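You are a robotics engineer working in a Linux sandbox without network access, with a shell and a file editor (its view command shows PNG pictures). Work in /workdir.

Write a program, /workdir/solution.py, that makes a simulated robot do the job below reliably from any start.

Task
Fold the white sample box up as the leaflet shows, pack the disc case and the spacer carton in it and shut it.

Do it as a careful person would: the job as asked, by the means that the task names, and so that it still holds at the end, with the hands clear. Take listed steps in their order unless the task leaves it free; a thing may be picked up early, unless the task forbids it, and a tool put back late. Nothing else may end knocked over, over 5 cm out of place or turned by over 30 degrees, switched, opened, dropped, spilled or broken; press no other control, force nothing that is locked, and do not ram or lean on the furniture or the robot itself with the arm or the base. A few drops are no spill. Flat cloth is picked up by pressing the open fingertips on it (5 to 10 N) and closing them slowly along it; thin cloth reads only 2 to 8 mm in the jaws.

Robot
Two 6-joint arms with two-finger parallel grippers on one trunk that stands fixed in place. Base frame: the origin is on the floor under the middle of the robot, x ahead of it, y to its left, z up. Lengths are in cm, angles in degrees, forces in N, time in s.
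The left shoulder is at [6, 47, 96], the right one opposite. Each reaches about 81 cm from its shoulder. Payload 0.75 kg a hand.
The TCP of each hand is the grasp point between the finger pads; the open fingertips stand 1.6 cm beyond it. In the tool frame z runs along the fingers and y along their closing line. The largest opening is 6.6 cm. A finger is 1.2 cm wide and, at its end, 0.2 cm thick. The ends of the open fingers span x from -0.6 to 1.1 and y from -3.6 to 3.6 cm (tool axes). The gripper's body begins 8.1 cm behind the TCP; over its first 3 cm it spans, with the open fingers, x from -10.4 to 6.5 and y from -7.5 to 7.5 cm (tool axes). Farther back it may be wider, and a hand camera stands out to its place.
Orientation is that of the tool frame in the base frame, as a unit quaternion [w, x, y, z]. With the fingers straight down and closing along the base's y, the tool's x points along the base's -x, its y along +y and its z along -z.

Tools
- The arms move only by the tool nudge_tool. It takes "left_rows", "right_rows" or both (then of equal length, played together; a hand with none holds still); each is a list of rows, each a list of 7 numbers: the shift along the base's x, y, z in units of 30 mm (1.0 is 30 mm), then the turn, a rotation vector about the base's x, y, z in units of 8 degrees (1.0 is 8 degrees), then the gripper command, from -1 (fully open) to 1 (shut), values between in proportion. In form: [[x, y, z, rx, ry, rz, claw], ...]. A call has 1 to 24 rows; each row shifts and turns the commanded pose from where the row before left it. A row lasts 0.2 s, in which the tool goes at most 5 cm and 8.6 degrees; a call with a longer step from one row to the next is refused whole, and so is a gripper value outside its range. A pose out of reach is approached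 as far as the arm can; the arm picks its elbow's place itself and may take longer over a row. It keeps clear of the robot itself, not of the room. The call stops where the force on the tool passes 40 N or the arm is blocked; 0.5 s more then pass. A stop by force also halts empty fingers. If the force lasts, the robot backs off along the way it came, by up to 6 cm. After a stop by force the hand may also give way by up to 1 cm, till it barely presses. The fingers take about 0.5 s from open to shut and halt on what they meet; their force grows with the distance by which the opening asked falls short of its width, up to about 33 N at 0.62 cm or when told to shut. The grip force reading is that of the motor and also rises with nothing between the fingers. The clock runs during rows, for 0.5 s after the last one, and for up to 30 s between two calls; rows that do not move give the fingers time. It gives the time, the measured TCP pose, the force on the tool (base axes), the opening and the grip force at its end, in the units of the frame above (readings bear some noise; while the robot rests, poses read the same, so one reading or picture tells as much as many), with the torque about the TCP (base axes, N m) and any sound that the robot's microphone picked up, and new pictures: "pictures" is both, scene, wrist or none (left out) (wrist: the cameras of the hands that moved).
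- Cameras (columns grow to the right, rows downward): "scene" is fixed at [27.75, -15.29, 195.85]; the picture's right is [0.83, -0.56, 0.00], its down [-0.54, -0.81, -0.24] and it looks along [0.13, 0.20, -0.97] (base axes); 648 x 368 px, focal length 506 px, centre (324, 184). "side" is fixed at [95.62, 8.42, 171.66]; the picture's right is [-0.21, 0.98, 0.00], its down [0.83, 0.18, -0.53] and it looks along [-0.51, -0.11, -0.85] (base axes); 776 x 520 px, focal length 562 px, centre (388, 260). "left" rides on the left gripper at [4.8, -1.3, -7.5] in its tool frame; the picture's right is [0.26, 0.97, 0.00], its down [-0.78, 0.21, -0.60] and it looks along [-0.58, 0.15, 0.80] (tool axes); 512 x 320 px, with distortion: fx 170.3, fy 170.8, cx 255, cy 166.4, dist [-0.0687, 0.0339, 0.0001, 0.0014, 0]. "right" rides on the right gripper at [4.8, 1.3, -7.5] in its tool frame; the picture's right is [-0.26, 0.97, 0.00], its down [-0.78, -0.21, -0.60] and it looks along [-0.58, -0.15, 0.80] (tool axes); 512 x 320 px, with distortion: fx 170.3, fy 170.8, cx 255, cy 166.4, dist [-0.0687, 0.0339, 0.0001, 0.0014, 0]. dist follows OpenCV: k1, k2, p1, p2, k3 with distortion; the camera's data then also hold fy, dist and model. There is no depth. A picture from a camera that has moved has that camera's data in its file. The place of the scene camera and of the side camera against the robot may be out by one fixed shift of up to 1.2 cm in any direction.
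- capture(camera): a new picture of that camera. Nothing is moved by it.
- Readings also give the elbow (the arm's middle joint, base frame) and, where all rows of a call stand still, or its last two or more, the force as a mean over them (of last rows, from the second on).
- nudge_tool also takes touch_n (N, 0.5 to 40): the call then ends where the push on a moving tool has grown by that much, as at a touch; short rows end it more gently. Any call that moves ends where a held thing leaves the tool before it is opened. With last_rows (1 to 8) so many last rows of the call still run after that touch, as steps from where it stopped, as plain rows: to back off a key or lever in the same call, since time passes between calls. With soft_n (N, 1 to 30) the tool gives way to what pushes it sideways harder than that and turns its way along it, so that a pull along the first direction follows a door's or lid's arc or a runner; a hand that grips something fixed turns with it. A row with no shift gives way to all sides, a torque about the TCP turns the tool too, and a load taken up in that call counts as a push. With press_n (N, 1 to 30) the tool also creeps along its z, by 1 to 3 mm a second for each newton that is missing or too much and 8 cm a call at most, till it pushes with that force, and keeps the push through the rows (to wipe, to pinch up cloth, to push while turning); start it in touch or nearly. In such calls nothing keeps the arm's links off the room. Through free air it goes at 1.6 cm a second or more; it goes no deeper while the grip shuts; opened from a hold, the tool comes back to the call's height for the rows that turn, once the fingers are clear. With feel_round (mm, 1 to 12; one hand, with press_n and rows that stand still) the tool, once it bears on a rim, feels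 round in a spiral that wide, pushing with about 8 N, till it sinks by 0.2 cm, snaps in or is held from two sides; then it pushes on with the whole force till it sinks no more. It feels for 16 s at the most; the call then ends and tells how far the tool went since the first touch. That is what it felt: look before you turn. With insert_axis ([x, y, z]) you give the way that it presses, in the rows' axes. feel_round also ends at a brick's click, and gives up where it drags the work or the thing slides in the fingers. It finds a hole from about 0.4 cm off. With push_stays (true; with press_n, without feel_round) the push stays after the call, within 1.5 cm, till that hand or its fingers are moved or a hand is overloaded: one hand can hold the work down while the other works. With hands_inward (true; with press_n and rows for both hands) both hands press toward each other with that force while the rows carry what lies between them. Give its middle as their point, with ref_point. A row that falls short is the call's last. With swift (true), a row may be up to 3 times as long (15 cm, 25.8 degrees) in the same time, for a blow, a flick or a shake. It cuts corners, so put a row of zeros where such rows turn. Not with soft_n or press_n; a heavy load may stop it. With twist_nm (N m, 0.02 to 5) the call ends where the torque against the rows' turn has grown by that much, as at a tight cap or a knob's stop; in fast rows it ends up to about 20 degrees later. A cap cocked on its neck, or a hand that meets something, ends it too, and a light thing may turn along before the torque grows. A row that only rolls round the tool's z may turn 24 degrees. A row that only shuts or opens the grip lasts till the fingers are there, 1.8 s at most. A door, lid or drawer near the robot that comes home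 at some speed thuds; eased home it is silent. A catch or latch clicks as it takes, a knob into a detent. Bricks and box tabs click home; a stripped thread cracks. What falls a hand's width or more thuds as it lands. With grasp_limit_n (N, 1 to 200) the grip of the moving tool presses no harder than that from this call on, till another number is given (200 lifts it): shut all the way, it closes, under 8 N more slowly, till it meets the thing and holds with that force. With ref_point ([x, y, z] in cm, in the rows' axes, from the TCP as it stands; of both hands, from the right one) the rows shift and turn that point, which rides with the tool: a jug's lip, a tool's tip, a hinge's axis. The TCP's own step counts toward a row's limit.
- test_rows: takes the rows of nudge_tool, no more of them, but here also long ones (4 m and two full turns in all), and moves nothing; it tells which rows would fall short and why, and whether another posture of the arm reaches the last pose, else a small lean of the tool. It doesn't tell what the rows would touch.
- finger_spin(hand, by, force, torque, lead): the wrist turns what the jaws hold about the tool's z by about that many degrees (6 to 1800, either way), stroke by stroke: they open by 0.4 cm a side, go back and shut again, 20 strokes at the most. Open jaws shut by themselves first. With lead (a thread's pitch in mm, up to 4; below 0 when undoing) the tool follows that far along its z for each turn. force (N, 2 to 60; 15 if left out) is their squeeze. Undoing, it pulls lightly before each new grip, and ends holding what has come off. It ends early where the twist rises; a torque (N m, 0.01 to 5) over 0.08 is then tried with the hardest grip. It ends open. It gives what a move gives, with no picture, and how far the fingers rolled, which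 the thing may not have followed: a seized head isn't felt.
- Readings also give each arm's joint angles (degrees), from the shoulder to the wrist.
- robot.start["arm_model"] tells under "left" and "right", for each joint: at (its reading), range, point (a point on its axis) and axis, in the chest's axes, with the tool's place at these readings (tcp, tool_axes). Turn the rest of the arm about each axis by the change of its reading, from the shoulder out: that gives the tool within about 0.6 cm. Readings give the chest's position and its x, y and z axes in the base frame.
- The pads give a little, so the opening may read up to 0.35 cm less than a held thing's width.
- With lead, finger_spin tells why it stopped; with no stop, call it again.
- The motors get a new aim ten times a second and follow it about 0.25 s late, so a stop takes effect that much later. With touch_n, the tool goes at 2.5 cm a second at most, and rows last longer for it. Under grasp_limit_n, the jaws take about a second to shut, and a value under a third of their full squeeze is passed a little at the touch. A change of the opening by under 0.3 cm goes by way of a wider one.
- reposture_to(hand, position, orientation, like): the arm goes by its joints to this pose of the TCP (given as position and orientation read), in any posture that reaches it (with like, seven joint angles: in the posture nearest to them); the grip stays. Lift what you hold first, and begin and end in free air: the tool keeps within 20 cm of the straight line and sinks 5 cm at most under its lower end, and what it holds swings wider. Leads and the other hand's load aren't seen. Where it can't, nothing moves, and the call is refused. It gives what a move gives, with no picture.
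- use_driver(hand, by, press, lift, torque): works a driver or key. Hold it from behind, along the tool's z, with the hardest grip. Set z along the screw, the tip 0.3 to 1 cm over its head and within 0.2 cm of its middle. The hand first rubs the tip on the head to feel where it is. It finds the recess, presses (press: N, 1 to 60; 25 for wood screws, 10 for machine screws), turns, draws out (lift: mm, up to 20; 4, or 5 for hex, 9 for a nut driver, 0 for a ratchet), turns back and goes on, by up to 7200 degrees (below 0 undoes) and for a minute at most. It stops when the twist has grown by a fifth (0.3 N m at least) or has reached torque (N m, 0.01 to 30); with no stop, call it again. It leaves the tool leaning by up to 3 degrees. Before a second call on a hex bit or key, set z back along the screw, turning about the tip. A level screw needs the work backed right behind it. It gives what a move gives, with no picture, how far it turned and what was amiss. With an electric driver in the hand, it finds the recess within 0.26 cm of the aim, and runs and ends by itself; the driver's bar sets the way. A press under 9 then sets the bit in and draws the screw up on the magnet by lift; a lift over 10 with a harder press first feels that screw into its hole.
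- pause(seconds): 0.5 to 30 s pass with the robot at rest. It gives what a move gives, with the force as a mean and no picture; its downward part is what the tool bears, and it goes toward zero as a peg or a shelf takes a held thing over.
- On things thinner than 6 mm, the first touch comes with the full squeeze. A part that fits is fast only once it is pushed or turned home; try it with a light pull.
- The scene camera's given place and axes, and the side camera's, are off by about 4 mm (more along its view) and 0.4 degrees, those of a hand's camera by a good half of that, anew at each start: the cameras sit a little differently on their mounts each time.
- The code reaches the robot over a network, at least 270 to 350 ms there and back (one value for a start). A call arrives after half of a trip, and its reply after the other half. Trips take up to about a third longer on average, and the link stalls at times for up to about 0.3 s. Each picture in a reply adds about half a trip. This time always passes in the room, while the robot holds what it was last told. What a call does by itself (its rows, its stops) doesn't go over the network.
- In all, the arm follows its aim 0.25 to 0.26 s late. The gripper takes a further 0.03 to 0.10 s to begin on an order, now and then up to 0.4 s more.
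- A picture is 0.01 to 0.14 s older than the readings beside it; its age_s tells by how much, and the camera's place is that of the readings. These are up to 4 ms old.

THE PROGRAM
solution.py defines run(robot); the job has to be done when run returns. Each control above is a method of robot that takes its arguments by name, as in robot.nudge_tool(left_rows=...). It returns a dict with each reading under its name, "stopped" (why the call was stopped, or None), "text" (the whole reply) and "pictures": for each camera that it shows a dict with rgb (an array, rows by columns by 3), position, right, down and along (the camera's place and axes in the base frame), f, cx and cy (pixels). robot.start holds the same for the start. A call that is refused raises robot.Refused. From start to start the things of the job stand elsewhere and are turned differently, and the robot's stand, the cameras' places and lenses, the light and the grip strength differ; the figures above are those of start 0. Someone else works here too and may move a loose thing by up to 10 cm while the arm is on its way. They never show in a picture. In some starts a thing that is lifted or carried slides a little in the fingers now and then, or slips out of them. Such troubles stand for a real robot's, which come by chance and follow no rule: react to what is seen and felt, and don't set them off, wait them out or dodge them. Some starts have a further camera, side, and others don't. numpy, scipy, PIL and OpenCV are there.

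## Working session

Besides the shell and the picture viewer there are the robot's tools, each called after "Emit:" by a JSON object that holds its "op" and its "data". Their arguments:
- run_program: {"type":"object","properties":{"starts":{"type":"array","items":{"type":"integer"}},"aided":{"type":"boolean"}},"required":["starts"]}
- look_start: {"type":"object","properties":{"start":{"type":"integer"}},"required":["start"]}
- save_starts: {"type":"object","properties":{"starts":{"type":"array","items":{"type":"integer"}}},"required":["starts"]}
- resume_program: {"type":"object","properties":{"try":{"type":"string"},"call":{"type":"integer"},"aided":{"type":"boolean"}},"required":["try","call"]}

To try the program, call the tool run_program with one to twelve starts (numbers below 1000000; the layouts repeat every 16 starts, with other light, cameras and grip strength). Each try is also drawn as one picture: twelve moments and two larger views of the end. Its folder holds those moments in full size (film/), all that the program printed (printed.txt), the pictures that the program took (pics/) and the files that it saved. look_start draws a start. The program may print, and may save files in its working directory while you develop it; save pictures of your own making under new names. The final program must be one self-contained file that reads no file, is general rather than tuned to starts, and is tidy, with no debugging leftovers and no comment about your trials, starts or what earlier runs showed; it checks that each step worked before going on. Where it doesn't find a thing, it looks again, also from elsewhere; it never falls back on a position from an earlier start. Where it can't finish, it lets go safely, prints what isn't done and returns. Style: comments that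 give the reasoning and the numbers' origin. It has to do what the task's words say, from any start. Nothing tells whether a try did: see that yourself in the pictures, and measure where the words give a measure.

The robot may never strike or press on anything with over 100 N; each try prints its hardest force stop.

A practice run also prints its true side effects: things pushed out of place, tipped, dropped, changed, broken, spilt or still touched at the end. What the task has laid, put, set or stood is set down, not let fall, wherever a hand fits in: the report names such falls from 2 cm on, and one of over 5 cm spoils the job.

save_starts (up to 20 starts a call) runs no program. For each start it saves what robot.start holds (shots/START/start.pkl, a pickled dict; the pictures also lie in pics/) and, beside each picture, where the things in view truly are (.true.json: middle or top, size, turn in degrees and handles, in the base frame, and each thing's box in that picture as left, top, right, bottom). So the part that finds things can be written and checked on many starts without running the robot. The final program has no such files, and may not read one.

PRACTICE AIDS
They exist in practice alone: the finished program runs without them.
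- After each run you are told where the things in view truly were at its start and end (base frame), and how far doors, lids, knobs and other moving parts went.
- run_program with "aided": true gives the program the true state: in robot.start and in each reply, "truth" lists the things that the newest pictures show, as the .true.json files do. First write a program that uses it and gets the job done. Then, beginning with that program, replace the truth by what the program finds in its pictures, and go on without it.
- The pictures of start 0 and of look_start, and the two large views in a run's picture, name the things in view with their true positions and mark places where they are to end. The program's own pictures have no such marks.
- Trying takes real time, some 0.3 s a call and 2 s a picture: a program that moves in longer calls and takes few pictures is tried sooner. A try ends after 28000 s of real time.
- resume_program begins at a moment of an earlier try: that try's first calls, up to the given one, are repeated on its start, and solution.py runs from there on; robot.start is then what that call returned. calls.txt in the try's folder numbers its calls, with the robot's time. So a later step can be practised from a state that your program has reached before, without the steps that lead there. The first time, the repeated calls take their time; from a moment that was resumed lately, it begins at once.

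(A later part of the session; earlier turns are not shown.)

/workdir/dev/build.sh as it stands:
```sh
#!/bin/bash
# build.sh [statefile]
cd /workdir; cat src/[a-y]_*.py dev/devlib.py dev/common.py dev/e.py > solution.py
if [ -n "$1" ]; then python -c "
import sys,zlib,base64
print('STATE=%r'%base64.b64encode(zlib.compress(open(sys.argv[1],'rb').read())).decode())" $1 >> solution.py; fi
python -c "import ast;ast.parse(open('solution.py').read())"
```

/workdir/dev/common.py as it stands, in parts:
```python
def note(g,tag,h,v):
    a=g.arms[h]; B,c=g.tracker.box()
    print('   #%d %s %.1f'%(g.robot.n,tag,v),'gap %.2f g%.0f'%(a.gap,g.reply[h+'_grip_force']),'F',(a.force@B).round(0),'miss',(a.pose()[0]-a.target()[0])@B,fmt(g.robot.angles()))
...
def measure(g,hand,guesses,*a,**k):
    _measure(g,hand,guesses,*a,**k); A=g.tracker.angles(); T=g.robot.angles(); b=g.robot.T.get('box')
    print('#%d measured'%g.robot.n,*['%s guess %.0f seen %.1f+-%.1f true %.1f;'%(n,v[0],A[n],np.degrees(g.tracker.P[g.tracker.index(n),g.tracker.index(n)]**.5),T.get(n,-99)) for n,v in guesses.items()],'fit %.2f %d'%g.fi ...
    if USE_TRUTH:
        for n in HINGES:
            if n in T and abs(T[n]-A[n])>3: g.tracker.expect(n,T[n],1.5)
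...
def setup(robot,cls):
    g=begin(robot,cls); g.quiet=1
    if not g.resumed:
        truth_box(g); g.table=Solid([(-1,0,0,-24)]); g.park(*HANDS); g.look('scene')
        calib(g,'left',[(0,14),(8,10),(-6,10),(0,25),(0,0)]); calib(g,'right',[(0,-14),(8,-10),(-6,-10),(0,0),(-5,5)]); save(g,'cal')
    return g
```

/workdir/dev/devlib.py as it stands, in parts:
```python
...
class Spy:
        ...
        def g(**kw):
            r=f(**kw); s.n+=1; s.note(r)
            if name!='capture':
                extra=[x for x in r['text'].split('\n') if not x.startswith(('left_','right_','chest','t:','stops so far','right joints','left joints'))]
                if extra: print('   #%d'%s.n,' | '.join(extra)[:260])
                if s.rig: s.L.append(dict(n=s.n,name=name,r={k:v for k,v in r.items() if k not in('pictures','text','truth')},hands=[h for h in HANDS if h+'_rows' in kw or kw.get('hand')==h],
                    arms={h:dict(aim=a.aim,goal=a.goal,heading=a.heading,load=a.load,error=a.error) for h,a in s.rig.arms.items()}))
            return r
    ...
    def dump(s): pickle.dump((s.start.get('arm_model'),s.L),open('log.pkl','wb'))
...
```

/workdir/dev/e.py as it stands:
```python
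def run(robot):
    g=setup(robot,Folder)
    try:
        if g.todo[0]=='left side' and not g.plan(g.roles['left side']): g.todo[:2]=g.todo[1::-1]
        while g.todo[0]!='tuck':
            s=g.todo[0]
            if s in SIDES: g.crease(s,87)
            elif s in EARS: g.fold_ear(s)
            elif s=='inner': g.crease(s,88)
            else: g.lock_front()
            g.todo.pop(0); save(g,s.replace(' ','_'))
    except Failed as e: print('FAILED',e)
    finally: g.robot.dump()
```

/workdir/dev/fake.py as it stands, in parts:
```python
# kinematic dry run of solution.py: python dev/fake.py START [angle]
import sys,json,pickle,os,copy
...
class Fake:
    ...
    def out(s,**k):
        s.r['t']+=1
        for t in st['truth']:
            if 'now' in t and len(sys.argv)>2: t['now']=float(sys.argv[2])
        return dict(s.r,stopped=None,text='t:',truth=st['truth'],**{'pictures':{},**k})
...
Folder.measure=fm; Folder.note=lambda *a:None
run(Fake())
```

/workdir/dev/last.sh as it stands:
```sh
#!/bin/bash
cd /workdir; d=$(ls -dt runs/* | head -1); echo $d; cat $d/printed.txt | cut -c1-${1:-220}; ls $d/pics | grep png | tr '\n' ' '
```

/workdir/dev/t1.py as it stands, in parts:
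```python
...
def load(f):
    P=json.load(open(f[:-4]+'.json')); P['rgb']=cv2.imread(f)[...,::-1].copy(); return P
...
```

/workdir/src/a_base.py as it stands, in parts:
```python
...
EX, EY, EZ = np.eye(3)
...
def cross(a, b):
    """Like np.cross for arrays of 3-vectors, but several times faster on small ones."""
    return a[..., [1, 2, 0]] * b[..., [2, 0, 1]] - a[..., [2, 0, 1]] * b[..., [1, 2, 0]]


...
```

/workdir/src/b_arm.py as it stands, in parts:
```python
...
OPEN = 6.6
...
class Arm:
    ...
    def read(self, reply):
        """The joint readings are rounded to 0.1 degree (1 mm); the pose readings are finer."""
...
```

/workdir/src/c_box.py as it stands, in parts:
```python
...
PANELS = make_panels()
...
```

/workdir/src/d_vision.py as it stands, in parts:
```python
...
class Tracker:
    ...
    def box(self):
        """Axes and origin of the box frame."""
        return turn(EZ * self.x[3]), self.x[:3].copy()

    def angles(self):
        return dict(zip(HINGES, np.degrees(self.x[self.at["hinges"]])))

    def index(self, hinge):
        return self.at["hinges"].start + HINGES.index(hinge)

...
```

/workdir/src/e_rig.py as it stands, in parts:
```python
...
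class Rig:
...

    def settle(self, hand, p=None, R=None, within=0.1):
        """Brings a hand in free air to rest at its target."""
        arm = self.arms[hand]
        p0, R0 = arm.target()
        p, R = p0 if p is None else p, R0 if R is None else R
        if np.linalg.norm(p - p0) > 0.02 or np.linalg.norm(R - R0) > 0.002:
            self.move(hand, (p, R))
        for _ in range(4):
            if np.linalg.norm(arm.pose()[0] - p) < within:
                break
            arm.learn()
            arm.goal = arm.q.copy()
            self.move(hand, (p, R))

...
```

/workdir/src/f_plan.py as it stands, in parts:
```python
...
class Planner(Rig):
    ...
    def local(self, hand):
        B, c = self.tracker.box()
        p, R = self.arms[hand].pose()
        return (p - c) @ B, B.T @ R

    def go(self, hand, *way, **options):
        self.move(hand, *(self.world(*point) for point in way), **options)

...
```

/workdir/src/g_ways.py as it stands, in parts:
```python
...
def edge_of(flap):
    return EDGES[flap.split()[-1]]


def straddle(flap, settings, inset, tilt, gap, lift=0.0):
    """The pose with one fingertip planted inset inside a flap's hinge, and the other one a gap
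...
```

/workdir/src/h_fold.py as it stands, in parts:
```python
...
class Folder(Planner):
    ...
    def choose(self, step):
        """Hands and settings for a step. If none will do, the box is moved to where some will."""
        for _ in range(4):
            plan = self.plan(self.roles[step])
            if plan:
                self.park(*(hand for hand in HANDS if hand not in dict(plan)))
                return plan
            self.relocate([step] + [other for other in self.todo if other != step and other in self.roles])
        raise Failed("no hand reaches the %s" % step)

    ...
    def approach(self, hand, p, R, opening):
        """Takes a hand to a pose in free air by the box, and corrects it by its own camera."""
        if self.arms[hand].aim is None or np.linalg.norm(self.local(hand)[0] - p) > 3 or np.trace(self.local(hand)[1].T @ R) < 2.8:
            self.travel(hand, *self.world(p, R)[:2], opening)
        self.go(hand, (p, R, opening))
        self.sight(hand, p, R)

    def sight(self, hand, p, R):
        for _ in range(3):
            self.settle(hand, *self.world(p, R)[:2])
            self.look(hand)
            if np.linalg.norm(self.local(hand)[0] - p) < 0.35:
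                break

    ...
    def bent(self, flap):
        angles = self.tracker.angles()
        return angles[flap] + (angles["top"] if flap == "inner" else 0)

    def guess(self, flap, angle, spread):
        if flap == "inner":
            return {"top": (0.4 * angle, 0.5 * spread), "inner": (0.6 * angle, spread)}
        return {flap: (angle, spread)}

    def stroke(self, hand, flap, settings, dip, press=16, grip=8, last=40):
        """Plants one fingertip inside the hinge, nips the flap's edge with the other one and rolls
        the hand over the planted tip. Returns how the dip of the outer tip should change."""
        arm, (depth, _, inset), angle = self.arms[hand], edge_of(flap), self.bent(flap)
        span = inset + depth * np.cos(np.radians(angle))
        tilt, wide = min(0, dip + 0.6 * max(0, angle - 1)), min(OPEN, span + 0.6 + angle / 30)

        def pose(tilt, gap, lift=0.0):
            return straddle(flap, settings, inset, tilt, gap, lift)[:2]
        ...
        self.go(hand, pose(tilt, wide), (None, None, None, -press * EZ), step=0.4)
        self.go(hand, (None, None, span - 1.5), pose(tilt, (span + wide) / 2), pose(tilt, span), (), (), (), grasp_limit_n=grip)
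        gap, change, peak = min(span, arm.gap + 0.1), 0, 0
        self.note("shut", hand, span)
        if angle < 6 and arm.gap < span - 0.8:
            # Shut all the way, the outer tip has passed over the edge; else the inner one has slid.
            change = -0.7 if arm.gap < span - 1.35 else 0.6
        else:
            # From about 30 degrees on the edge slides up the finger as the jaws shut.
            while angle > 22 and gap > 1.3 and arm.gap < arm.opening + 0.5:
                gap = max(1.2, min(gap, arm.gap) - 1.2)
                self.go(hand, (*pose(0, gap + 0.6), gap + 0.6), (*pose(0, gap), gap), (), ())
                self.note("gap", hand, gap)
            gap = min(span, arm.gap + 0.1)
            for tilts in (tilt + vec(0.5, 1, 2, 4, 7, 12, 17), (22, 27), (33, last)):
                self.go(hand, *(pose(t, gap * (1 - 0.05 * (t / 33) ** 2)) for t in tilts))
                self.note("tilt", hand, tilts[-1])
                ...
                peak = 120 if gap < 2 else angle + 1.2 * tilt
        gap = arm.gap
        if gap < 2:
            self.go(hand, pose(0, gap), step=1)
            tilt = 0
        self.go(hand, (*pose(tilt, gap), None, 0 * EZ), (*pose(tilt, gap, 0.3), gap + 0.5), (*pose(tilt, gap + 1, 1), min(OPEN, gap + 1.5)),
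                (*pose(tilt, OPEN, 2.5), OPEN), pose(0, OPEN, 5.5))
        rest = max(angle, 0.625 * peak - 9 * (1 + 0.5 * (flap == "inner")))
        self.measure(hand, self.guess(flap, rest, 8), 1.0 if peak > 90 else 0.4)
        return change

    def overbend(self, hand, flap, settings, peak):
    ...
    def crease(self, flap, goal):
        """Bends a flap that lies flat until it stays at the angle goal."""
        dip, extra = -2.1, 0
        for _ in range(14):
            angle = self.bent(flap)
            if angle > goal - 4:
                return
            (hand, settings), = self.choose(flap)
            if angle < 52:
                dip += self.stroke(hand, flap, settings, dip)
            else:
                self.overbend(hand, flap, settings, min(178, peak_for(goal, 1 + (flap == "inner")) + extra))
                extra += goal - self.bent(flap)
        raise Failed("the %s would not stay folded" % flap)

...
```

Emit:
{"op": "run_program", "data": {"starts": [5], "aided": true}}

```text
start 5: the program ran to its end; ended at 594 s after 313 calls; force stops 0; side effects: none; picture: runs/029_start5/film.png
truly, at the start (base frame, cm): white sample box middle [38.2, -2.6, 74.1], turned -1.0 degrees; disc case middle [33.4, -30.8, 75.1], turned -81.0 degrees; white sample box inside top [38.2, -2.4, 74.3], turned -1.0 degrees; spacer carton middle [51.9, -30.3, 75.1], turned -156.0 degrees; white sample box inner wall middle [38.0, -20.0, 74.1], turned to -0.0 degrees (shut 90.0, open 0.0); white sample box wall top middle [38.0, -17.2, 74.1], turned to -0.0 degrees (shut 90.0, open 0.0); white sample box left back ear middle [26.6, 9.2, 74.1], turned to 0.0 degrees (shut 90.0, open 0.0); white sample box left side middle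 [26.5, -2.4, 74.1], turned to 0.0 degrees (shut 90.0, open 0.0); white sample box front wall middle [38.1, -14.3, 74.1], turned to -0.0 degrees (shut 90.0, open 0.0); white sample box back wall middle [38.3, 9.2, 74.1], turned to -0.0 degrees (shut 90.0, open 0.0); white sample box right front ear middle [49.8, -14.4, 74.1], turned to -0.0 degrees (shut 90.0, open 0.0); white sample box left lid wing middle [27.7, 20.8, 74.1], turned to 0.0 degrees (shut 90.0, open 0.0); white sample box left front ear middle [26.4, -14.2, 74.1], turned to -0.0 degrees (shut 90.0, open 0.0); white sample box lid middle [38.4, 20.4, 74.1], turned to 0.0 degrees (shut 90.0, open 0.0); white sample box right back ear middle [50.0, 9.0, 74.1], turned to 0.0 degrees (shut 90.0, open 0.0); white sample box right side middle [49.9, -2.7, 74.1], turned to 0.0 degrees (shut 90.0, open 0.0)
truly, at the end (base frame, cm): white sample box middle [38.3, -2.3, 74.2], turned -3.0 degrees; disc case middle [33.4, -30.8, 75.1], turned -81.0 degrees; white sample box inside top [38.3, -2.1, 74.3], turned -3.0 degrees; spacer carton middle [51.9, -30.3, 75.1], turned -156.0 degrees; white sample box right front ear middle [49.4, -14.6, 74.2], turned to 0.0 degrees (shut 90.0, open 0.0); white sample box right side middle [50.0, -2.9, 74.2], turned to 0.1 degrees (shut 90.0, open 0.0); white sample box front wall middle [37.8, -14.0, 74.2], turned to 0.1 degrees (shut 90.0, open 0.0); white sample box wall top middle [37.6, -16.9, 74.2], turned to -0.0 degrees (shut 90.0, open 0.0); white sample box inner wall middle [37.5, -19.7, 74.2], turned to -0.0 degrees (shut 90.0, open 0.0); leaflet middle [67.7, -2.9, 87.3], turned -91.0 degrees; white sample box right back ear middle [50.5, 8.8, 74.2], turned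 to 0.0 degrees (shut 90.0, open 0.0); white sample box back wall middle [38.8, 9.4, 74.2], turned to -0.0 degrees (shut 90.0, open 0.0); white sample box left front ear middle [26.1, -13.5, 74.2], turned to 0.0 degrees (shut 90.0, open 0.0); white sample box left side middle [26.6, -1.8, 74.2], turned to 0.0 degrees (shut 90.0, open 0.0); white sample box left back ear middle [27.2, 9.9, 74.2], turned to 0.2 degrees (shut 90.0, open 0.0); white sample box right lid wing middle [50.1, 20.4, 74.2], turned to 0.1 degrees (shut 90.0, open 0.0)
truly, parts that move: white sample box inner wall turns from 90 (shut) to 0 (open) degrees: -0 at the start, -0 to -0 on the way, -0 at the end; white sample box wall top turns from 90 (shut) to 0 (open) degrees: -0 at the start, -0 to -0 on the way, -0 at the end; white sample box left back ear turns from 90 (shut) to 0 (open) degrees: 0 at the start, 0 to 0.2 on the way, 0.2 at the end; white sample box left side turns from 90 (shut) to 0 (open) degrees: 0 at the start, 0 to 0 on the way, 0 at the end; white sample box front wall turns from 90 (shut) to 0 (open) degrees: -0 at the start, -0 to 0.2 on the way, 0.1 at the end; white sample box back wall turns from 90 (shut) to 0 (open) degrees: -0 at the start, -0 to -0 on the way, -0 at the end; white sample box right front ear turns from 90 (shut) to 0 (open) degrees: -0 at the start, -0 to -0 on the way, 0 at the end; white sample box left lid wing turns from 90 (shut) to 0 (open) degrees: 0 at the start, 0 to 0 on the way, 0 at the end
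 tilt 14.9 gap 4.83 g0 F [-5. -5. 19.] miss [-0.53 -0.24 -0.19] 
#145 measured right side guess 1 seen 0.5+-1.1 true 0.0; fit 1.01 286 box off [0.01 0.58] 1.2
#145 chose ('right', (np.float64(-7.0), 0, -1))
   #161 shut 6.2 gap 6.12 g8 F [ 5.  4. 15.] miss [ 0.01 -0.09 -0.01] 
   #162 tilt 14.9 gap 4.78 g0 F [-5. -5. 17.] miss [-0.56 -0.2  -0.21] 
#164 measured right side guess 1 seen 0.4+-1.1 true 0.0; fit 1.02 288 box off [-0.05  0.61] 0.8
#164 chose ('right', (np.float64(-7.0), 0, -1))
   #180 shut 6.2 gap 6.12 g8 F [ 1.  0. 11.] miss [ 0.01 -0.08  0.03] 
   #181 tilt 14.9 gap 4.65 g0 F [-5. -5. 16.] miss [-0.57 -0.13 -0.2 ] 
#183 measured right side guess 0 seen 0.5+-1.1 true 0.1; fit 0.99 281 box off [-0.06  0.61] 0.7
#183 chose ('right', (np.float64(-7.0), 0, -1))
   #198 shut 6.2 gap 5.98 g7 F [ 2.  1. 14.] miss [0.08 0.07 0.06] RS=1
   #199 tilt 14.9 gap 4.65 g0 F [-3. -4. 17.] miss [-0.45 -0.02 -0.18] 
#201 measured right side guess 0 seen 0.5+-1.1 true 0.0; fit 1.02 285 box off [-0.08  0.64] 0.5
#201 chose ('right', (np.float64(-7.0), 0, -1))
   #232 shut 6.2 gap 6.23 g6 F [ 5.  3. 16.] miss [-0.05 -0.13 -0.  ] 
   #233 tilt 14.9 gap 4.76 g0 F [-4. -4. 16.] miss [-0.63 -0.17 -0.21] 
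#235 measured right side guess 1 seen 0.6+-1.1 true 0.1; fit 0.99 287 box off [-0.08  0.58] 1.4
#235 chose ('right', (np.float64(-7.0), 0, -1))
   #255 shut 6.2 gap 6.21 g8 F [-1. -1. 14.] miss [-0.03 -0.12 -0.  ] 
   #256 tilt 14.9 gap 4.69 g0 F [-4. -4. 19.] miss [-0.66 -0.15 -0.22] 
#258 measured right side guess 1 seen 0.5+-1.1 true 0.0; fit 0.99 271 box off [-0.11  0.61] 1.2
#258 chose ('right', (np.float64(-7.0), 0, -1))
   #273 shut 6.2 gap 6.10 g9 F [ 5.  3. 15.] miss [ 0.01 -0.06  0.01] 
   #274 tilt 14.9 gap 4.83 g0 F [-7. -5. 22.] miss [-0.45 -0.1  -0.2 ] 
#276 measured right side guess 1 seen 0.5+-1.1 true 0.0; fit 1.00 278 box off [-0.03  0.63] 1.2
#276 chose ('right', (np.float64(-7.0), 0, -1))
   #290 shut 6.2 gap 6.12 g9 F [ 4.  1. 16.] miss [-0.01 -0.08  0.03] 
   #291 tilt 14.9 gap 4.78 g0 F [-3. -3. 18.] miss [-0.48 -0.16 -0.21] 
#293 measured right side guess 0 seen 0.5+-1.1 true 0.0; fit 1.00 286 box off [-0.1   0.67] 1.1
#293 chose ('right', (np.float64(-7.0), 0, -1))
   #310 shut 6.2 gap 6.23 g9 F [ 3.  2. 17.] miss [-0.02 -0.11 -0.03] 
   #311 tilt 14.9 gap 4.67 g0 F [-4. -3. 19.] miss [-0.64 -0.13 -0.23] 
#313 measured right side guess 1 seen 0.5+-1.1 true 0.1; fit 1.00 287 box off [-0.08  0.61] 1.2
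FAILED the right side would not stay folded
```

```bash
cd /workdir; dev/last.sh | head -30; python - <<'E'
import pickle,numpy as np
np.set_printoptions(precision=2,suppress=True,linewidth=200)
m,L=pickle.load(open('/workdir/runs/029_start5/log.pkl','rb'))
for l in L:
    if 276<l['n']<=293:
        r=l['r']; print(l['n'],l['name'],r['right_position'],r['right_opening'],r['right_grip_force'],r['right_force'],r['right_moment'],r['right_joint angles'],np.degrees(l['arms']['right']['error']))
E
```

```text
runs/029_start5
STATE cal call 36
#36 chose ('right', (np.float64(-7.0), 0, -1))
   #62 shut 6.2 gap 6.23 g9 F [ 4.  3. 16.] miss [ 0.   -0.16  0.02] 
   #63 tilt 14.9 gap 4.78 g0 F [-4. -3. 22.] miss [-0.63 -0.26 -0.22] 
#65 measured right side guess 0 seen 0.6+-1.1 true 0.0; fit 1.04 289 box off [-0.1   0.57] 1.1
#65 chose ('right', (np.float64(-7.0), 0, -1))
   #79 shut 6.2 gap 6.28 g5 F [-1. -2. 16.] miss [-0.01 -0.12 -0.  ] 
   #80 tilt 14.9 gap 4.67 g0 F [-6. -5. 21.] miss [-0.69 -0.16 -0.22] 
#82 measured right side guess 1 seen 0.7+-1.1 true 0.1; fit 0.99 275 box off [-0.08  0.63] 1.2
#82 chose ('right', (np.float64(-7.0), 8, -1))
   #95 shut 6.2 gap 6.12 g9 F [ 2.  2. 15.] miss [-0.   -0.    0.02] RS=1
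   #96 tilt 14.9 gap 4.78 g0 F [-2. -2. 18.] miss [-0.59 -0.12 -0.19] 
#98 measured right side guess 1 seen 0.7+-1.2 true 0.0; fit 0.99 260 box off [0.01 0.63] 0.8
#98 chose ('right', (np.float64(-7.0), 0, -1))
   #113 shut 6.2 gap 6.07 g8 F [ 4.  3. 16.] miss [-0.03 -0.03  0.02] 
   #114 tilt 14.9 gap 4.83 g0 F [-3. -2. 20.] miss [-0.58 -0.15 -0.21] 
#116 measured right side guess 1 seen 0.8+-1.2 true 0.0; fit 1.01 277 box off [-0.01  0.57] 0.5
#116 chose ('right', (np.float64(-7.0), 0, -1))
   #126 shut 6.2 gap 6.21 g7 F [ 5.  4. 16.] miss [ 0.03 -0.11  0.03] 
   #127 tilt 14.9 gap 4.78 g0 F [-5. -4. 21.] miss [-0.63 -0.23 -0.21] 
#129 measured right side guess 1 seen 0.6+-1.1 true 0.0; fit 0.99 278 box off [-0.08  0.65] 1.2
#129 chose ('right', (np.float64(-7.0), 0, -1))
   #142 shut 6.2 gap 6.14 g6 F [ 4.  3. 16.] miss [ 0.04 -0.16 -0.  ] 
   #143 tilt 14.9 gap 4.83 g0 F [-5. -5. 19.] miss [-0.53 -0.24 -0.19] 
#145 measured right side guess 1 seen 0.5+-1.1 true 0.0; fit 1.01 286 box off [0.01 0.58] 1.2
#145 chose ('right', (np.float64(-7.0), 0, -1))
   #161 shut 6.2 gap 6.12 g8 F [ 5.  4. 15.] miss [ 0.01 -0.09 -0.01] 
   #162 tilt 14.9 gap 4.78 g0 F [-5. -5. 17.] miss [-0.56 -0.2  -0.21] 
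#164 measured right side guess 1 seen 0.4+-1.1 true 0.0; fit 1.02 288 box off [-0.05  0.61] 0.8
277 nudge_tool [49.51, -9.97, 77.21] 6.37 0.2 [2.0, 1.3, 0.5] [-0.1, 0.0, 0.03] [40.4, 62.1, 0.0, 42.5, 0.1, 78.8, -43.7] [ 0.5   0.08 -0.27  1.45 -1.73 -4.08]
278 nudge_tool [49.51, -9.96, 77.22] 6.37 0.1 [0.7, 0.4, -0.4] [-0.09, 0.01, 0.0] [40.4, 62.1, 0.0, 42.5, 0.1, 78.8, -43.7] [ 0.5   0.08 -0.27  1.45 -1.73 -4.07]
280 nudge_tool [49.62, -9.89, 77.2] 6.37 0.0 [1.2, 0.5, -0.2] [0.02, 0.0, 0.02] [40.4, 62.1, 0.0, 42.6, 0.1, 78.3, -43.7] [ 0.49  0.08 -0.27  1.47 -1.76 -4.12]
281 nudge_tool [49.32, -9.98, 76.58] 6.37 0.1 [1.6, 0.5, -1.4] [-0.04, 0.0, 0.0] [40.6, 62.8, 0.0, 42.6, -0.2, 78.6, -43.3] [ 0.49  0.08 -0.27  1.47 -1.76 -4.12]
282 nudge_tool [49.49, -10.08, 76.76] 6.37 0.0 [-1.2, -1.4, -0.7] [0.04, -0.01, -0.02] [40.3, 62.6, 0.0, 42.5, 0.0, 78.7, -43.7] [ 0.49  0.08 -0.27  1.47 -1.76 -4.12]
283 nudge_tool [49.48, -9.9, 77.04] 6.37 0.0 [-3.5, -3.7, -0.2] [0.03, -0.11, -0.01] [40.4, 62.6, 0.0, 41.9, 0.0, 79.1, -43.5] [ 0.49  0.08 -0.27  1.47 -1.76 -4.12]
284 nudge_tool [49.59, -9.83, 77.07] 6.37 0.1 [1.0, 2.8, -0.4] [-0.11, 0.03, 0.03] [40.4, 62.6, 0.0, 41.9, 0.1, 78.8, -43.7] [ 0.49  0.08 -0.27  1.47 -1.76 -4.12]
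286 nudge_tool [49.5, -9.88, 76.38] 6.37 0.1 [-2.7, -1.2, -0.2] [0.07, -0.04, 0.02] [40.4, 63.1, 0.0, 42.2, 0.1, 78.1, -43.7] [ 0.49  0.09 -0.27  1.46 -1.75 -4.11]
287 nudge_tool [49.58, -9.89, 76.36] 6.37 0.1 [4.5, 2.9, -1.0] [-0.09, 0.04, 0.03] [40.4, 63.1, 0.0, 42.3, 0.0, 77.8, -43.7] [ 0.49  0.09 -0.27  1.46 -1.75 -4.11]
288 nudge_tool [49.52, -9.93, 76.32] 6.37 0.1 [1.4, 1.6, 0.4] [-0.05, 0.03, 0.04] [40.4, 63.1, 0.0, 42.4, 0.0, 77.9, -43.3] [ 0.49  0.09 -0.27  1.46 -1.75 -4.11]
289 nudge_tool [49.41, -10.04, 75.72] 6.37 0.0 [0.0, -0.4, 15.7] [0.07, 0.42, 0.02] [40.3, 63.4, 0.0, 43.0, 0.3, 77.3, -43.9] [ 0.49  0.09 -0.27  1.46 -1.75 -4.11]
290 nudge_tool [49.27, -10.04, 75.73] 6.12 8.8 [3.7, 1.3, 15.5] [0.0, 0.59, 0.01] [40.4, 62.9, 0.0, 44.0, 0.3, 76.6, -43.8] [ 0.49  0.09 -0.27  1.46 -1.75 -4.11]
291 nudge_tool [48.33, -10.07, 76.33] 4.78 0.1 [-3.5, -2.6, 18.1] [-0.13, 0.32, -0.03] [45.0, 51.4, 0.0, 67.0, -13.3, 55.0, -31.2] [ 0.49  0.08 -0.27  1.46 -1.75 -4.11]
292 nudge_tool [49.5, -10.0, 81.44] 6.58 0.0 [0.3, -1.6, 0.5] [0.03, 0.03, -0.02] [40.9, 56.9, 0.0, 44.6, -1.5, 80.5, -42.6] [ 0.5   0.08 -0.27  1.45 -1.73 -4.09]
```

```bash
cd /workdir; python - <<'E'
s=open('src/h_fold.py').read()
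a=s.index('    def stroke(self'); b=s.index('            # From about 30 degrees on')
s=s[:a]+'''    def level(self, hand, flap, pose, tilt, press):
        """Rolls the pressed hand until the outer fingertip only just bears on the table. The
        torque about the TCP tells how the load is shared. Returns the tilt that was found."""
        arm, axis = self.arms[hand], self.tracker.box()[0] @ cross(PANELS[flap][2], EZ)
        below = False       # whether the outer tip has been felt to bear
        for _ in range(14):
            outer = 0.5 + 100 * axis @ self.reply[hand + "_moment"] / (press * arm.gap)
            self.note("level %.2f" % tilt, hand, outer * 10)
            below |= outer > 0.3
            if below and outer < 0.3 or tilt < -7:
                break
            tilt += (0.5 if outer > 0.75 else 0.25) if below else -0.7
            self.go(hand, pose(tilt), ())
        return tilt

    def stroke(self, hand, flap, settings, press=16, grip=8, last=40):
        """Plants one fingertip inside the hinge, nips the flap's edge with the other one and rolls
        the hand over the planted tip."""
        arm, (depth, _, inset), angle = self.arms[hand], edge_of(flap), self.bent(flap)
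        span = inset + depth * np.cos(np.radians(angle))
        tilt, wide = -3 if angle < 5 else -0.5, min(OPEN, span + 0.6 + angle / 30)

        def pose(tilt, gap=wide, lift=0.0):
            return straddle(flap, settings, inset, tilt, gap, lift)[:2]

        self.approach(hand, *pose(tilt, wide, 1.5 + depth * np.sin(np.radians(angle))), wide)
        self.sight(hand, *pose(tilt, wide, 0.8))
        self.go(hand, pose(tilt), (None, None, None, -press * EZ), (), step=0.4)
        if angle < 5:
            tilt = self.level(hand, flap, pose, tilt, press)
        self.go(hand, (None, None, span - 1.5), pose(tilt, (span + wide) / 2), pose(tilt, span), (), (), (), grasp_limit_n=grip)
        gap, peak = min(span, arm.gap + 0.1), 0
        self.note("shut", hand, span)
        if angle > 5 or arm.gap > span - 0.8:
'''+s[b:]
s=s.replace('''        self.measure(hand, self.guess(flap, rest, 8), 1.0 if peak > 90 else 0.4)
        return change
''','''        self.measure(hand, self.guess(flap, rest, 8), 1.0 if peak > 90 else 0.4)
''').replace("dip += self.stroke(hand, flap, settings, dip)","self.stroke(hand, flap, settings)").replace("dip, extra = -2.1, 0","extra = 0").replace("for _ in range(14):\n            angle = self.bent","for _ in range(9):\n            angle = self.bent")
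open('src/h_fold.py','w').write(s)
s=open('src/e_rig.py').read()
s=s.replace("within=0.1)","within=0.13)").replace("for _ in range(4):\n            if np.linalg.norm(arm.pose()","for _ in range(3):\n            if np.linalg.norm(arm.pose()")
open('src/e_rig.py','w').write(s)
s=open('dev/common.py').read()
s+='''
import builtins
_lines=[]
def print(*a):
    _lines.append(' '.join(map(str,a)))
def flush(n=3):
    open('out.txt','w').write('\\n'.join(_lines)+'\\n'); builtins.print('\\n'.join(l[:200] for l in _lines[-n:]))
'''
open('dev/common.py','w').write(s)
s=open('dev/e.py').read().replace("finally: g.robot.dump()","finally: g.robot.dump(); flush()")
open('dev/e.py','w').write(s)
open('dev/last.sh','w').write('''#!/bin/bash
cd /workdir; d=$(ls -dt runs/* | head -1); echo $d; cat $d/out.txt | sed 's/np.float64//g; s/array//g; s/  */ /g' | cut -c1-${1:-200}
''')
s=open('dev/fake.py').read().replace("run(Fake())","Folder.level=lambda g,h,f,p,t,pr:t\nrun(Fake())")
open('dev/fake.py','w').write(s)
E
dev/build.sh; python dev/fake.py 5 2>&1 | tail -4 | cut -c1-200
```

```text
#184 chose ('right', (0, 0, 1)) ('left', (array([0.  , 4.  , 0.56]), array([0.  , 0.54, 0.84]), array([-1.,  0.,  0.])))
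measured {'front': 90, 'top': 90, 'inner': 90}
STATE front call 215
```

Emit:
{"op": "run_program", "data": {"starts": [5], "aided": true}}

```text
start 5: the program ran to its end; ended at 378 s after 178 calls; force stops 0; side effects: none; picture: runs/030_start5/film.png
truly, at the start (base frame, cm): white sample box middle [38.2, -2.6, 74.1], turned -1.0 degrees; disc case middle [33.4, -30.8, 75.1], turned -81.0 degrees; white sample box inside top [38.2, -2.4, 74.3], turned -1.0 degrees; spacer carton middle [51.9, -30.3, 75.1], turned -156.0 degrees; white sample box inner wall middle [38.0, -20.0, 74.1], turned to -0.0 degrees (shut 90.0, open 0.0); white sample box wall top middle [38.0, -17.2, 74.1], turned to -0.0 degrees (shut 90.0, open 0.0); white sample box left back ear middle [26.6, 9.2, 74.1], turned to 0.0 degrees (shut 90.0, open 0.0); white sample box left side middle [26.5, -2.4, 74.1], turned to 0.0 degrees (shut 90.0, open 0.0); white sample box front wall middle [38.1, -14.3, 74.1], turned to -0.0 degrees (shut 90.0, open 0.0); white sample box back wall middle [38.3, 9.2, 74.1], turned to -0.0 degrees (shut 90.0, open 0.0); white sample box right front ear middle [49.8, -14.4, 74.1], turned to -0.0 degrees (shut 90.0, open 0.0); white sample box left lid wing middle [27.7, 20.8, 74.1], turned to 0.0 degrees (shut 90.0, open 0.0); white sample box left front ear middle [26.4, -14.2, 74.1], turned to -0.0 degrees (shut 90.0, open 0.0); white sample box lid middle [38.4, 20.4, 74.1], turned to 0.0 degrees (shut 90.0, open 0.0); white sample box right back ear middle [50.0, 9.0, 74.1], turned to 0.0 degrees (shut 90.0, open 0.0); white sample box right side middle [49.9, -2.7, 74.1], turned to 0.0 degrees (shut 90.0, open 0.0)
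truly, at the end (base frame, cm): white sample box middle [37.4, -2.8, 74.1], turned -5.0 degrees; disc case middle [33.4, -30.8, 75.1], turned -81.0 degrees; white sample box inside top [37.5, -2.6, 74.3], turned -5.0 degrees; spacer carton middle [51.9, -30.3, 75.1], turned -156.0 degrees; white sample box right front ear middle [48.1, -15.5, 74.2], turned to 0.0 degrees (shut 90.0, open 0.0); white sample box right side middle [49.1, -3.8, 74.2], turned to 0.0 degrees (shut 90.0, open 0.0); white sample box front wall middle [36.4, -14.5, 74.2], turned to 0.2 degrees (shut 90.0, open 0.0); white sample box wall top middle [36.1, -17.3, 74.2], turned to -0.0 degrees (shut 90.0, open 0.0); white sample box inner wall middle [35.9, -20.2, 74.2], turned to -0.0 degrees (shut 90.0, open 0.0); white sample box right back ear middle [50.1, 7.8, 74.2], turned to 0.0 degrees (shut 90.0, open 0.0); leaflet middle [67.7, -2.9, 87.3], turned -91.0 degrees; white sample box back wall middle [38.5, 8.9, 74.2], turned to 0.0 degrees (shut 90.0, open 0.0); white sample box left front ear middle [24.7, -13.5, 74.2], turned to 0.0 degrees (shut 90.0, open 0.0); white sample box left side middle [25.8, -1.7, 74.2], turned to 0.0 degrees (shut 90.0, open 0.0); white sample box left back ear middle [26.8, 9.9, 74.2], turned to 0.2 degrees (shut 90.0, open 0.0); white sample box right lid wing middle [50.2, 19.4, 74.2], turned to 0.1 degrees (shut 90.0, open 0.0)
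truly, parts that move: white sample box inner wall turns from 90 (shut) to 0 (open) degrees: -0 at the start, -0 to -0 on the way, -0 at the end; white sample box wall top turns from 90 (shut) to 0 (open) degrees: -0 at the start, -0 to -0 on the way, -0 at the end; white sample box left back ear turns from 90 (shut) to 0 (open) degrees: 0 at the start, 0 to 0.2 on the way, 0.2 at the end; white sample box left side turns from 90 (shut) to 0 (open) degrees: 0 at the start, 0 to 0 on the way, 0 at the end; white sample box front wall turns from 90 (shut) to 0 (open) degrees: -0 at the start, -0 to 0.2 on the way, 0.2 at the end; white sample box back wall turns from 90 (shut) to 0 (open) degrees: -0 at the start, -0 to -0 on the way, 0 at the end; white sample box right front ear turns from 90 (shut) to 0 (open) degrees: -0 at the start, -0 to -0 on the way, 0 at the end; white sample box left lid wing turns from 90 (shut) to 0 (open) degrees: 0 at the start, 0 to 0 on the way, 0 at the end
   #176 tilt 14.8 gap 4.81 g0 F [-1. -2. 15.] miss [-0.51 -0.18 -0.19] 
#178 measured right side guess 0 seen 0.5+-1.1 true 0.0; fit 0.99 275 box off [-0.05  0.59] 0.7
FAILED the right side would not stay folded
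```

```bash
cd /workdir; dev/last.sh 150 | head -70
```

```text
runs/030_start5
STATE cal call 36
#36 chose ('right', ((-7.0), 0, -1))
 #52 level -3.00 10.2 gap 6.55 g0 F [-2. -1. 15.] miss [ 0.05 -0. 0.05] 
 #53 level -2.50 -0.5 gap 6.60 g0 F [ 3. 2. 15.] miss [ 0.03 -0.01 0.03] 
 #54 shut 6.2 gap 6.05 g8 F [ 0. -1. 11.] miss [0.08 0.01 0.04] 
 #55 tilt 14.5 gap 4.74 g0 F [-2. -2. 17.] miss [-0.49 -0.12 -0.2 ] 
#57 measured right side guess 0 seen 0.7+-1.1 true 0.0; fit 1.00 285 box off [-0.05 0.64] 1.0
#57 chose ('right', ((-7.0), 0, -1))
 #68 level -3.00 8.3 gap 6.55 g0 F [ 0. 0. 12.] miss [0.09 0.05 0.08] 
 #69 level -2.50 2.3 gap 6.51 g0 F [ 3. 2. 12.] miss [-0. -0.01 0.04] 
 #70 shut 6.2 gap 6.00 g7 F [-1. 0. 13.] miss [ 0.07 -0.01 0.03] 
 #71 tilt 14.5 gap 4.69 g0 F [-2. -4. 15.] miss [-0.59 -0.17 -0.18] 
#73 measured right side guess 1 seen 0.5+-1.2 true 0.0; fit 1.00 282 box off [-0.08 0.59] 0.4
#73 chose ('right', ((-7.0), 0, -1))
 #84 level -3.00 7.4 gap 6.60 g1 F [ 2. 2. 11.] miss [0.12 0.01 0.07] 
 #85 level -2.75 7.5 gap 6.53 g0 F [-1. -1. 13.] miss [ 0.09 -0.01 0.05] 
 #86 level -2.50 3.0 gap 6.55 g0 F [ 0. -1. 13.] miss [ 0.07 -0.03 0.04] 
 #87 shut 6.2 gap 5.98 g8 F [ 5. 3. 15.] miss [ 0.13 -0.06 0.03] 
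 #88 tilt 14.5 gap 4.76 g0 F [-4. -5. 17.] miss [-0.47 -0.22 -0.16] 
#90 measured right side guess 1 seen 0.5+-1.2 true 0.0; fit 0.99 272 box off [-0.07 0.64] 0.7
#90 chose ('right', ((-7.0), 0, -1))
 #100 level -3.00 11.8 gap 6.53 g0 F [-3. -2. 18.] miss [ 0.06 -0.06 0.11] 
 #101 level -2.50 0.3 gap 6.58 g0 F [ 1. 1. 15.] miss [ 0.06 -0.07 0.08] 
 #102 shut 6.2 gap 6.05 g6 F [ 3. 2. 17.] miss [ 0.07 -0.06 0.04] 
 #103 tilt 14.5 gap 4.90 g0 F [-3. -4. 18.] miss [-0.43 -0.15 -0.13] 
#105 measured right side guess 1 seen 0.6+-1.1 true 0.0; fit 1.00 270 box off [-0.1 0.64] 0.4
#105 chose ('right', ((-7.0), 0, -1))
 #115 level -3.00 9.2 gap 6.37 g0 F [-1. 0. 14.] miss [0.15 0.02 0.05] 
 #116 level -2.50 5.3 gap 6.55 g0 F [ 0. -0. 13.] miss [ 0.1 -0.04 0.02] 
 #117 level -2.25 0.3 gap 6.60 g0 F [ 1. 1. 14.] miss [ 0.11 -0.06 0.01] 
 #118 shut 6.2 gap 5.91 g9 F [ 3. 2. 13.] miss [ 0.04 -0.06 0.02] 
 #119 tilt 14.8 gap 5.15 g0 F [-3. -3. 15.] miss [-0.27 -0.27 -0.13] 
#121 measured right side guess 1 seen 0.6+-1.2 true 0.1; fit 1.01 283 box off [-0.11 0.6 ] 0.7
#121 chose ('right', ((-7.0), 0, -1))
 #133 level -3.00 9.5 gap 6.58 g0 F [ 2. 1. 15.] miss [ 0.02 -0.01 0.08] 
 #134 level -2.50 2.6 gap 6.60 g0 F [ 4. 3. 14.] miss [ 0. -0.02 0.04] 
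 #135 shut 6.2 gap 6.00 g6 F [ 1. 0. 14.] miss [ 0.09 -0.08 0.05] 
 #136 tilt 14.5 gap 4.90 g0 F [-1. -2. 18.] miss [-0.39 -0.28 -0.16] 
#138 measured right side guess 1 seen 0.9+-1.1 true 0.5; fit 1.01 283 box off [-0.08 0.55] 1.1
#138 chose ('right', ((-7.0), 0, -1))
 #145 level -3.00 9.1 gap 6.60 g0 F [-1. -0. 13.] miss [0.11 0.03 0.05] 
 #146 level -2.50 1.8 gap 6.55 g0 F [ 0. -1. 13.] miss [ 0.07 -0.01 0.03] 
 #147 shut 6.2 gap 6.05 g8 F [ 1. -1. 14.] miss [0.07 0.02 0.04] RS=1
 #148 tilt 14.5 gap 4.78 g0 F [-2. -3. 17.] miss [-0.58 -0.15 -0.17] 
#150 measured right side guess 1 seen 0.6+-1.1 true 0.1; fit 1.00 275 box off [-0.08 0.63] 0.5
#150 chose ('right', ((-7.0), 0, -1))
 #158 level -3.00 9.5 gap 6.58 g0 F [ 1. 1. 15.] miss [0.02 0.04 0.09] 
 #159 level -2.50 3.4 gap 6.55 g0 F [-0. -1. 14.] miss [-0.03 0.02 0.05] 
 #160 level -2.25 -0.6 gap 6.58 g0 F [ 4. 4. 16.] miss [-0.01 0.02 0.04] 
 #161 shut 6.2 gap 6.14 g5 F [ 2. 2. 16.] miss [-0.03 -0.01 0.02] 
 #162 tilt 14.8 gap 4.76 g0 F [-3. -3. 18.] miss [-0.67 -0.15 -0.2 ] 
#164 measured right side guess 1 seen 0.5+-1.1 true 0.0; fit 0.99 272 box off [-0.08 0.61] 1.0
#164 chose ('right', ((-7.0), 0, -1))
 #172 level -3.00 10.2 gap 6.58 g0 F [-2. -2. 14.] miss [ 0.07 -0.03 0.06] 
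 #173 level -2.50 3.3 gap 6.60 g0 F [ 4. 2. 15.] miss [ 0.06 -0.05 0.02] 
 #174 level -2.25 1.8 gap 6.58 g0 F [-1. -2. 14.] miss [ 0.05 -0.08 0.02] 
 #175 shut 6.2 gap 6.05 g8 F [ 2. 1. 14.] miss [ 0.06 -0.06 0.03] 
 #176 tilt 14.8 gap 4.81 g0 F [-1. -2. 15.] miss [-0.51 -0.18 -0.19] 
#178 measured right side guess 0 seen 0.5+-1.1 true 0.0; fit 0.99 275 box off [-0.05 0.59] 0.7
FAILED the right side would not stay folded
```

```bash
cd /workdir; cat > dev/e.py <<'E'
def probe(g,hand,flap,settings,press,grip,tilts,inset=None):
    arm=g.arms[hand]; depth,_,i0=edge_of(flap); inset=inset or i0; span=inset+depth; wide=min(OPEN,span+.6); spy=g.robot
    pose=lambda tilt,gap=wide,lift=0.: straddle(flap,settings,inset,tilt,gap,lift)[:2]
    g.approach(hand,*pose(-3,wide,1.5),wide); g.sight(hand,*pose(-3,wide,.8))
    g.go(hand,pose(-3),(None,None,None,-press*EZ),(),step=.4)
    n=len(_lines); tilt=g.level(hand,flap,pose,-3,press); del _lines[n:]
    g.go(hand,(None,None,span-1.5),pose(tilt,(span+wide)/2),pose(tilt,span),(),(),(),grasp_limit_n=grip); gap=min(span,arm.gap+.1)
    print('==',hand,flap,settings,'press',press,'grip',grip,'tilt',tilt)
    def st(t):
        p,R=g.local(hand); out=PANELS[flap][2]; y=R[:,1]*settings[2]; I=p-y*arm.gap/2; B=g.tracker.box()[0]
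        print('  %5.1f real %5.1f flap %4.1f gap %.2f g%4.1f inner u %.2f s %.2f z %.2f outer z %.2f F'%(t,np.degrees(np.arcsin(y[2])),spy.angles()[flap],arm.gap,g.reply[hand+'_grip_force'],(I-PANELS[flap][1])@out,I@np.abs(cross(out,EZ)),I[2],(I+y*arm.gap)[2]),(arm.force@B).round(0))
    st(tilt)
    for t in tilt+np.array(tilts):
        g.go(hand,pose(t,gap*(1-.05*(t/33)**2))); st(t)
        if g.reply[hand+'_grip_force']<1.5: break
    gap=arm.gap
    g.go(hand,(*pose(t,gap),None,0*EZ),(*pose(t,gap,.3),gap+.5),(*pose(t,gap+1,1),min(OPEN,gap+1.5)),(*pose(t,OPEN,2.5),OPEN),pose(0,OPEN,3))
    g.measure(hand,g.guess(flap,0,4),.4)
def run(robot):
    g=setup(robot,Folder)
    try:
        for press,grip in((16,8),(16,4),(22,13)): probe(g,'right','right side',(-7,0,-1),press,grip,(.5,1,2,3,4.5,6,8,10,12))
        probe(g,'right','right side',(-7,0,1),16,8,(.5,1,2,3,4.5,6,8,10,12))
    except Failed as e: print('FAILED',e)
    finally: g.robot.dump(); flush(1)
E
dev/build.sh runs/030_start5/state_cal.pkl; head -40 runs/030_start5/calls.txt | tail -6
```

```text
35 108.3 s nudge_tool
36 108.6 s capture
37 114.5 s nudge_tool
38 117.7 s nudge_tool
39 119.1 s nudge_tool
40 120.6 s nudge_tool
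```

Emit:
{"op": "resume_program", "data": {"try": "runs/030_start5", "call": 36, "aided": true}}

```text
start 5: the program ran to its end; ended at 275 s after 92 calls; force stops 0; side effects: none; picture: runs/031_start5/film.png
truly, at the start (base frame, cm): white sample box middle [38.2, -2.6, 74.1], turned -1.0 degrees; disc case middle [33.4, -30.8, 75.1], turned -81.0 degrees; white sample box inside top [38.2, -2.4, 74.3], turned -1.0 degrees; spacer carton middle [51.9, -30.3, 75.1], turned -156.0 degrees; white sample box inner wall middle [38.0, -20.0, 74.1], turned to -0.0 degrees (shut 90.0, open 0.0); white sample box wall top middle [38.0, -17.2, 74.1], turned to -0.0 degrees (shut 90.0, open 0.0); white sample box left back ear middle [26.6, 9.2, 74.1], turned to 0.0 degrees (shut 90.0, open 0.0); white sample box left side middle [26.5, -2.4, 74.1], turned to 0.0 degrees (shut 90.0, open 0.0); white sample box front wall middle [38.1, -14.3, 74.1], turned to -0.0 degrees (shut 90.0, open 0.0); white sample box back wall middle [38.3, 9.2, 74.1], turned to -0.0 degrees (shut 90.0, open 0.0); white sample box right front ear middle [49.8, -14.4, 74.1], turned to -0.0 degrees (shut 90.0, open 0.0); white sample box left lid wing middle [27.7, 20.8, 74.1], turned to 0.0 degrees (shut 90.0, open 0.0); white sample box left front ear middle [26.4, -14.2, 74.1], turned to -0.0 degrees (shut 90.0, open 0.0); white sample box lid middle [38.4, 20.4, 74.1], turned to 0.0 degrees (shut 90.0, open 0.0); white sample box right back ear middle [50.0, 9.0, 74.1], turned to 0.0 degrees (shut 90.0, open 0.0); white sample box right side middle [49.9, -2.7, 74.1], turned to 0.0 degrees (shut 90.0, open 0.0)
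truly, at the end (base frame, cm): white sample box middle [37.9, -2.6, 74.1], turned -2.0 degrees; disc case middle [33.4, -30.8, 75.1], turned -81.0 degrees; white sample box inside top [37.9, -2.4, 74.3], turned -2.0 degrees; spacer carton middle [51.9, -30.3, 75.1], turned -156.0 degrees; white sample box right front ear middle [49.2, -14.6, 74.2], turned to 0.0 degrees (shut 90.0, open 0.0); white sample box right side middle [49.6, -2.9, 74.2], turned to 0.0 degrees (shut 90.0, open 0.0); white sample box front wall middle [37.5, -14.3, 74.2], turned to 0.1 degrees (shut 90.0, open 0.0); white sample box wall top middle [37.4, -17.2, 74.2], turned to -0.0 degrees (shut 90.0, open 0.0); white sample box inner wall middle [37.4, -20.0, 74.2], turned to -0.0 degrees (shut 90.0, open 0.0); leaflet middle [67.7, -2.9, 87.3], turned -91.0 degrees; white sample box right back ear middle [49.9, 8.8, 74.2], turned to 0.0 degrees (shut 90.0, open 0.0); white sample box back wall middle [38.2, 9.2, 74.1], turned to -0.0 degrees (shut 90.0, open 0.0); white sample box left front ear middle [25.8, -14.0, 74.2], turned to 0.0 degrees (shut 90.0, open 0.0); white sample box left side middle [26.1, -2.2, 74.2], turned to 0.0 degrees (shut 90.0, open 0.0); white sample box left back ear middle [26.5, 9.4, 74.2], turned to 0.1 degrees (shut 90.0, open 0.0); white sample box right lid wing middle [49.2, 20.4, 74.2], turned to 0.0 degrees (shut 90.0, open 0.0)
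truly, parts that move: white sample box inner wall turns from 90 (shut) to 0 (open) degrees: -0 at the start, -0 to -0 on the way, -0 at the end; white sample box wall top turns from 90 (shut) to 0 (open) degrees: -0 at the start, -0 to -0 on the way, -0 at the end; white sample box left back ear turns from 90 (shut) to 0 (open) degrees: 0 at the start, 0 to 0.1 on the way, 0.1 at the end; white sample box left side turns from 90 (shut) to 0 (open) degrees: 0 at the start, 0 to 0 on the way, 0 at the end; white sample box front wall turns from 90 (shut) to 0 (open) degrees: -0 at the start, -0 to 0.1 on the way, 0.1 at the end; white sample box back wall turns from 90 (shut) to 0 (open) degrees: -0 at the start, -0 to -0 on the way, -0 at the end; white sample box right front ear turns from 90 (shut) to 0 (open) degrees: -0 at the start, -0 to -0 on the way, 0 at the end; white sample box left lid wing turns from 90 (shut) to 0 (open) degrees: 0 at the start, 0 to 0 on the way, 0 at the end
#128 measured right side guess 0 seen 0.2+-1.3 true 0.0; fit 0.97 127 box off [-0.25  0.68] 1.3
```

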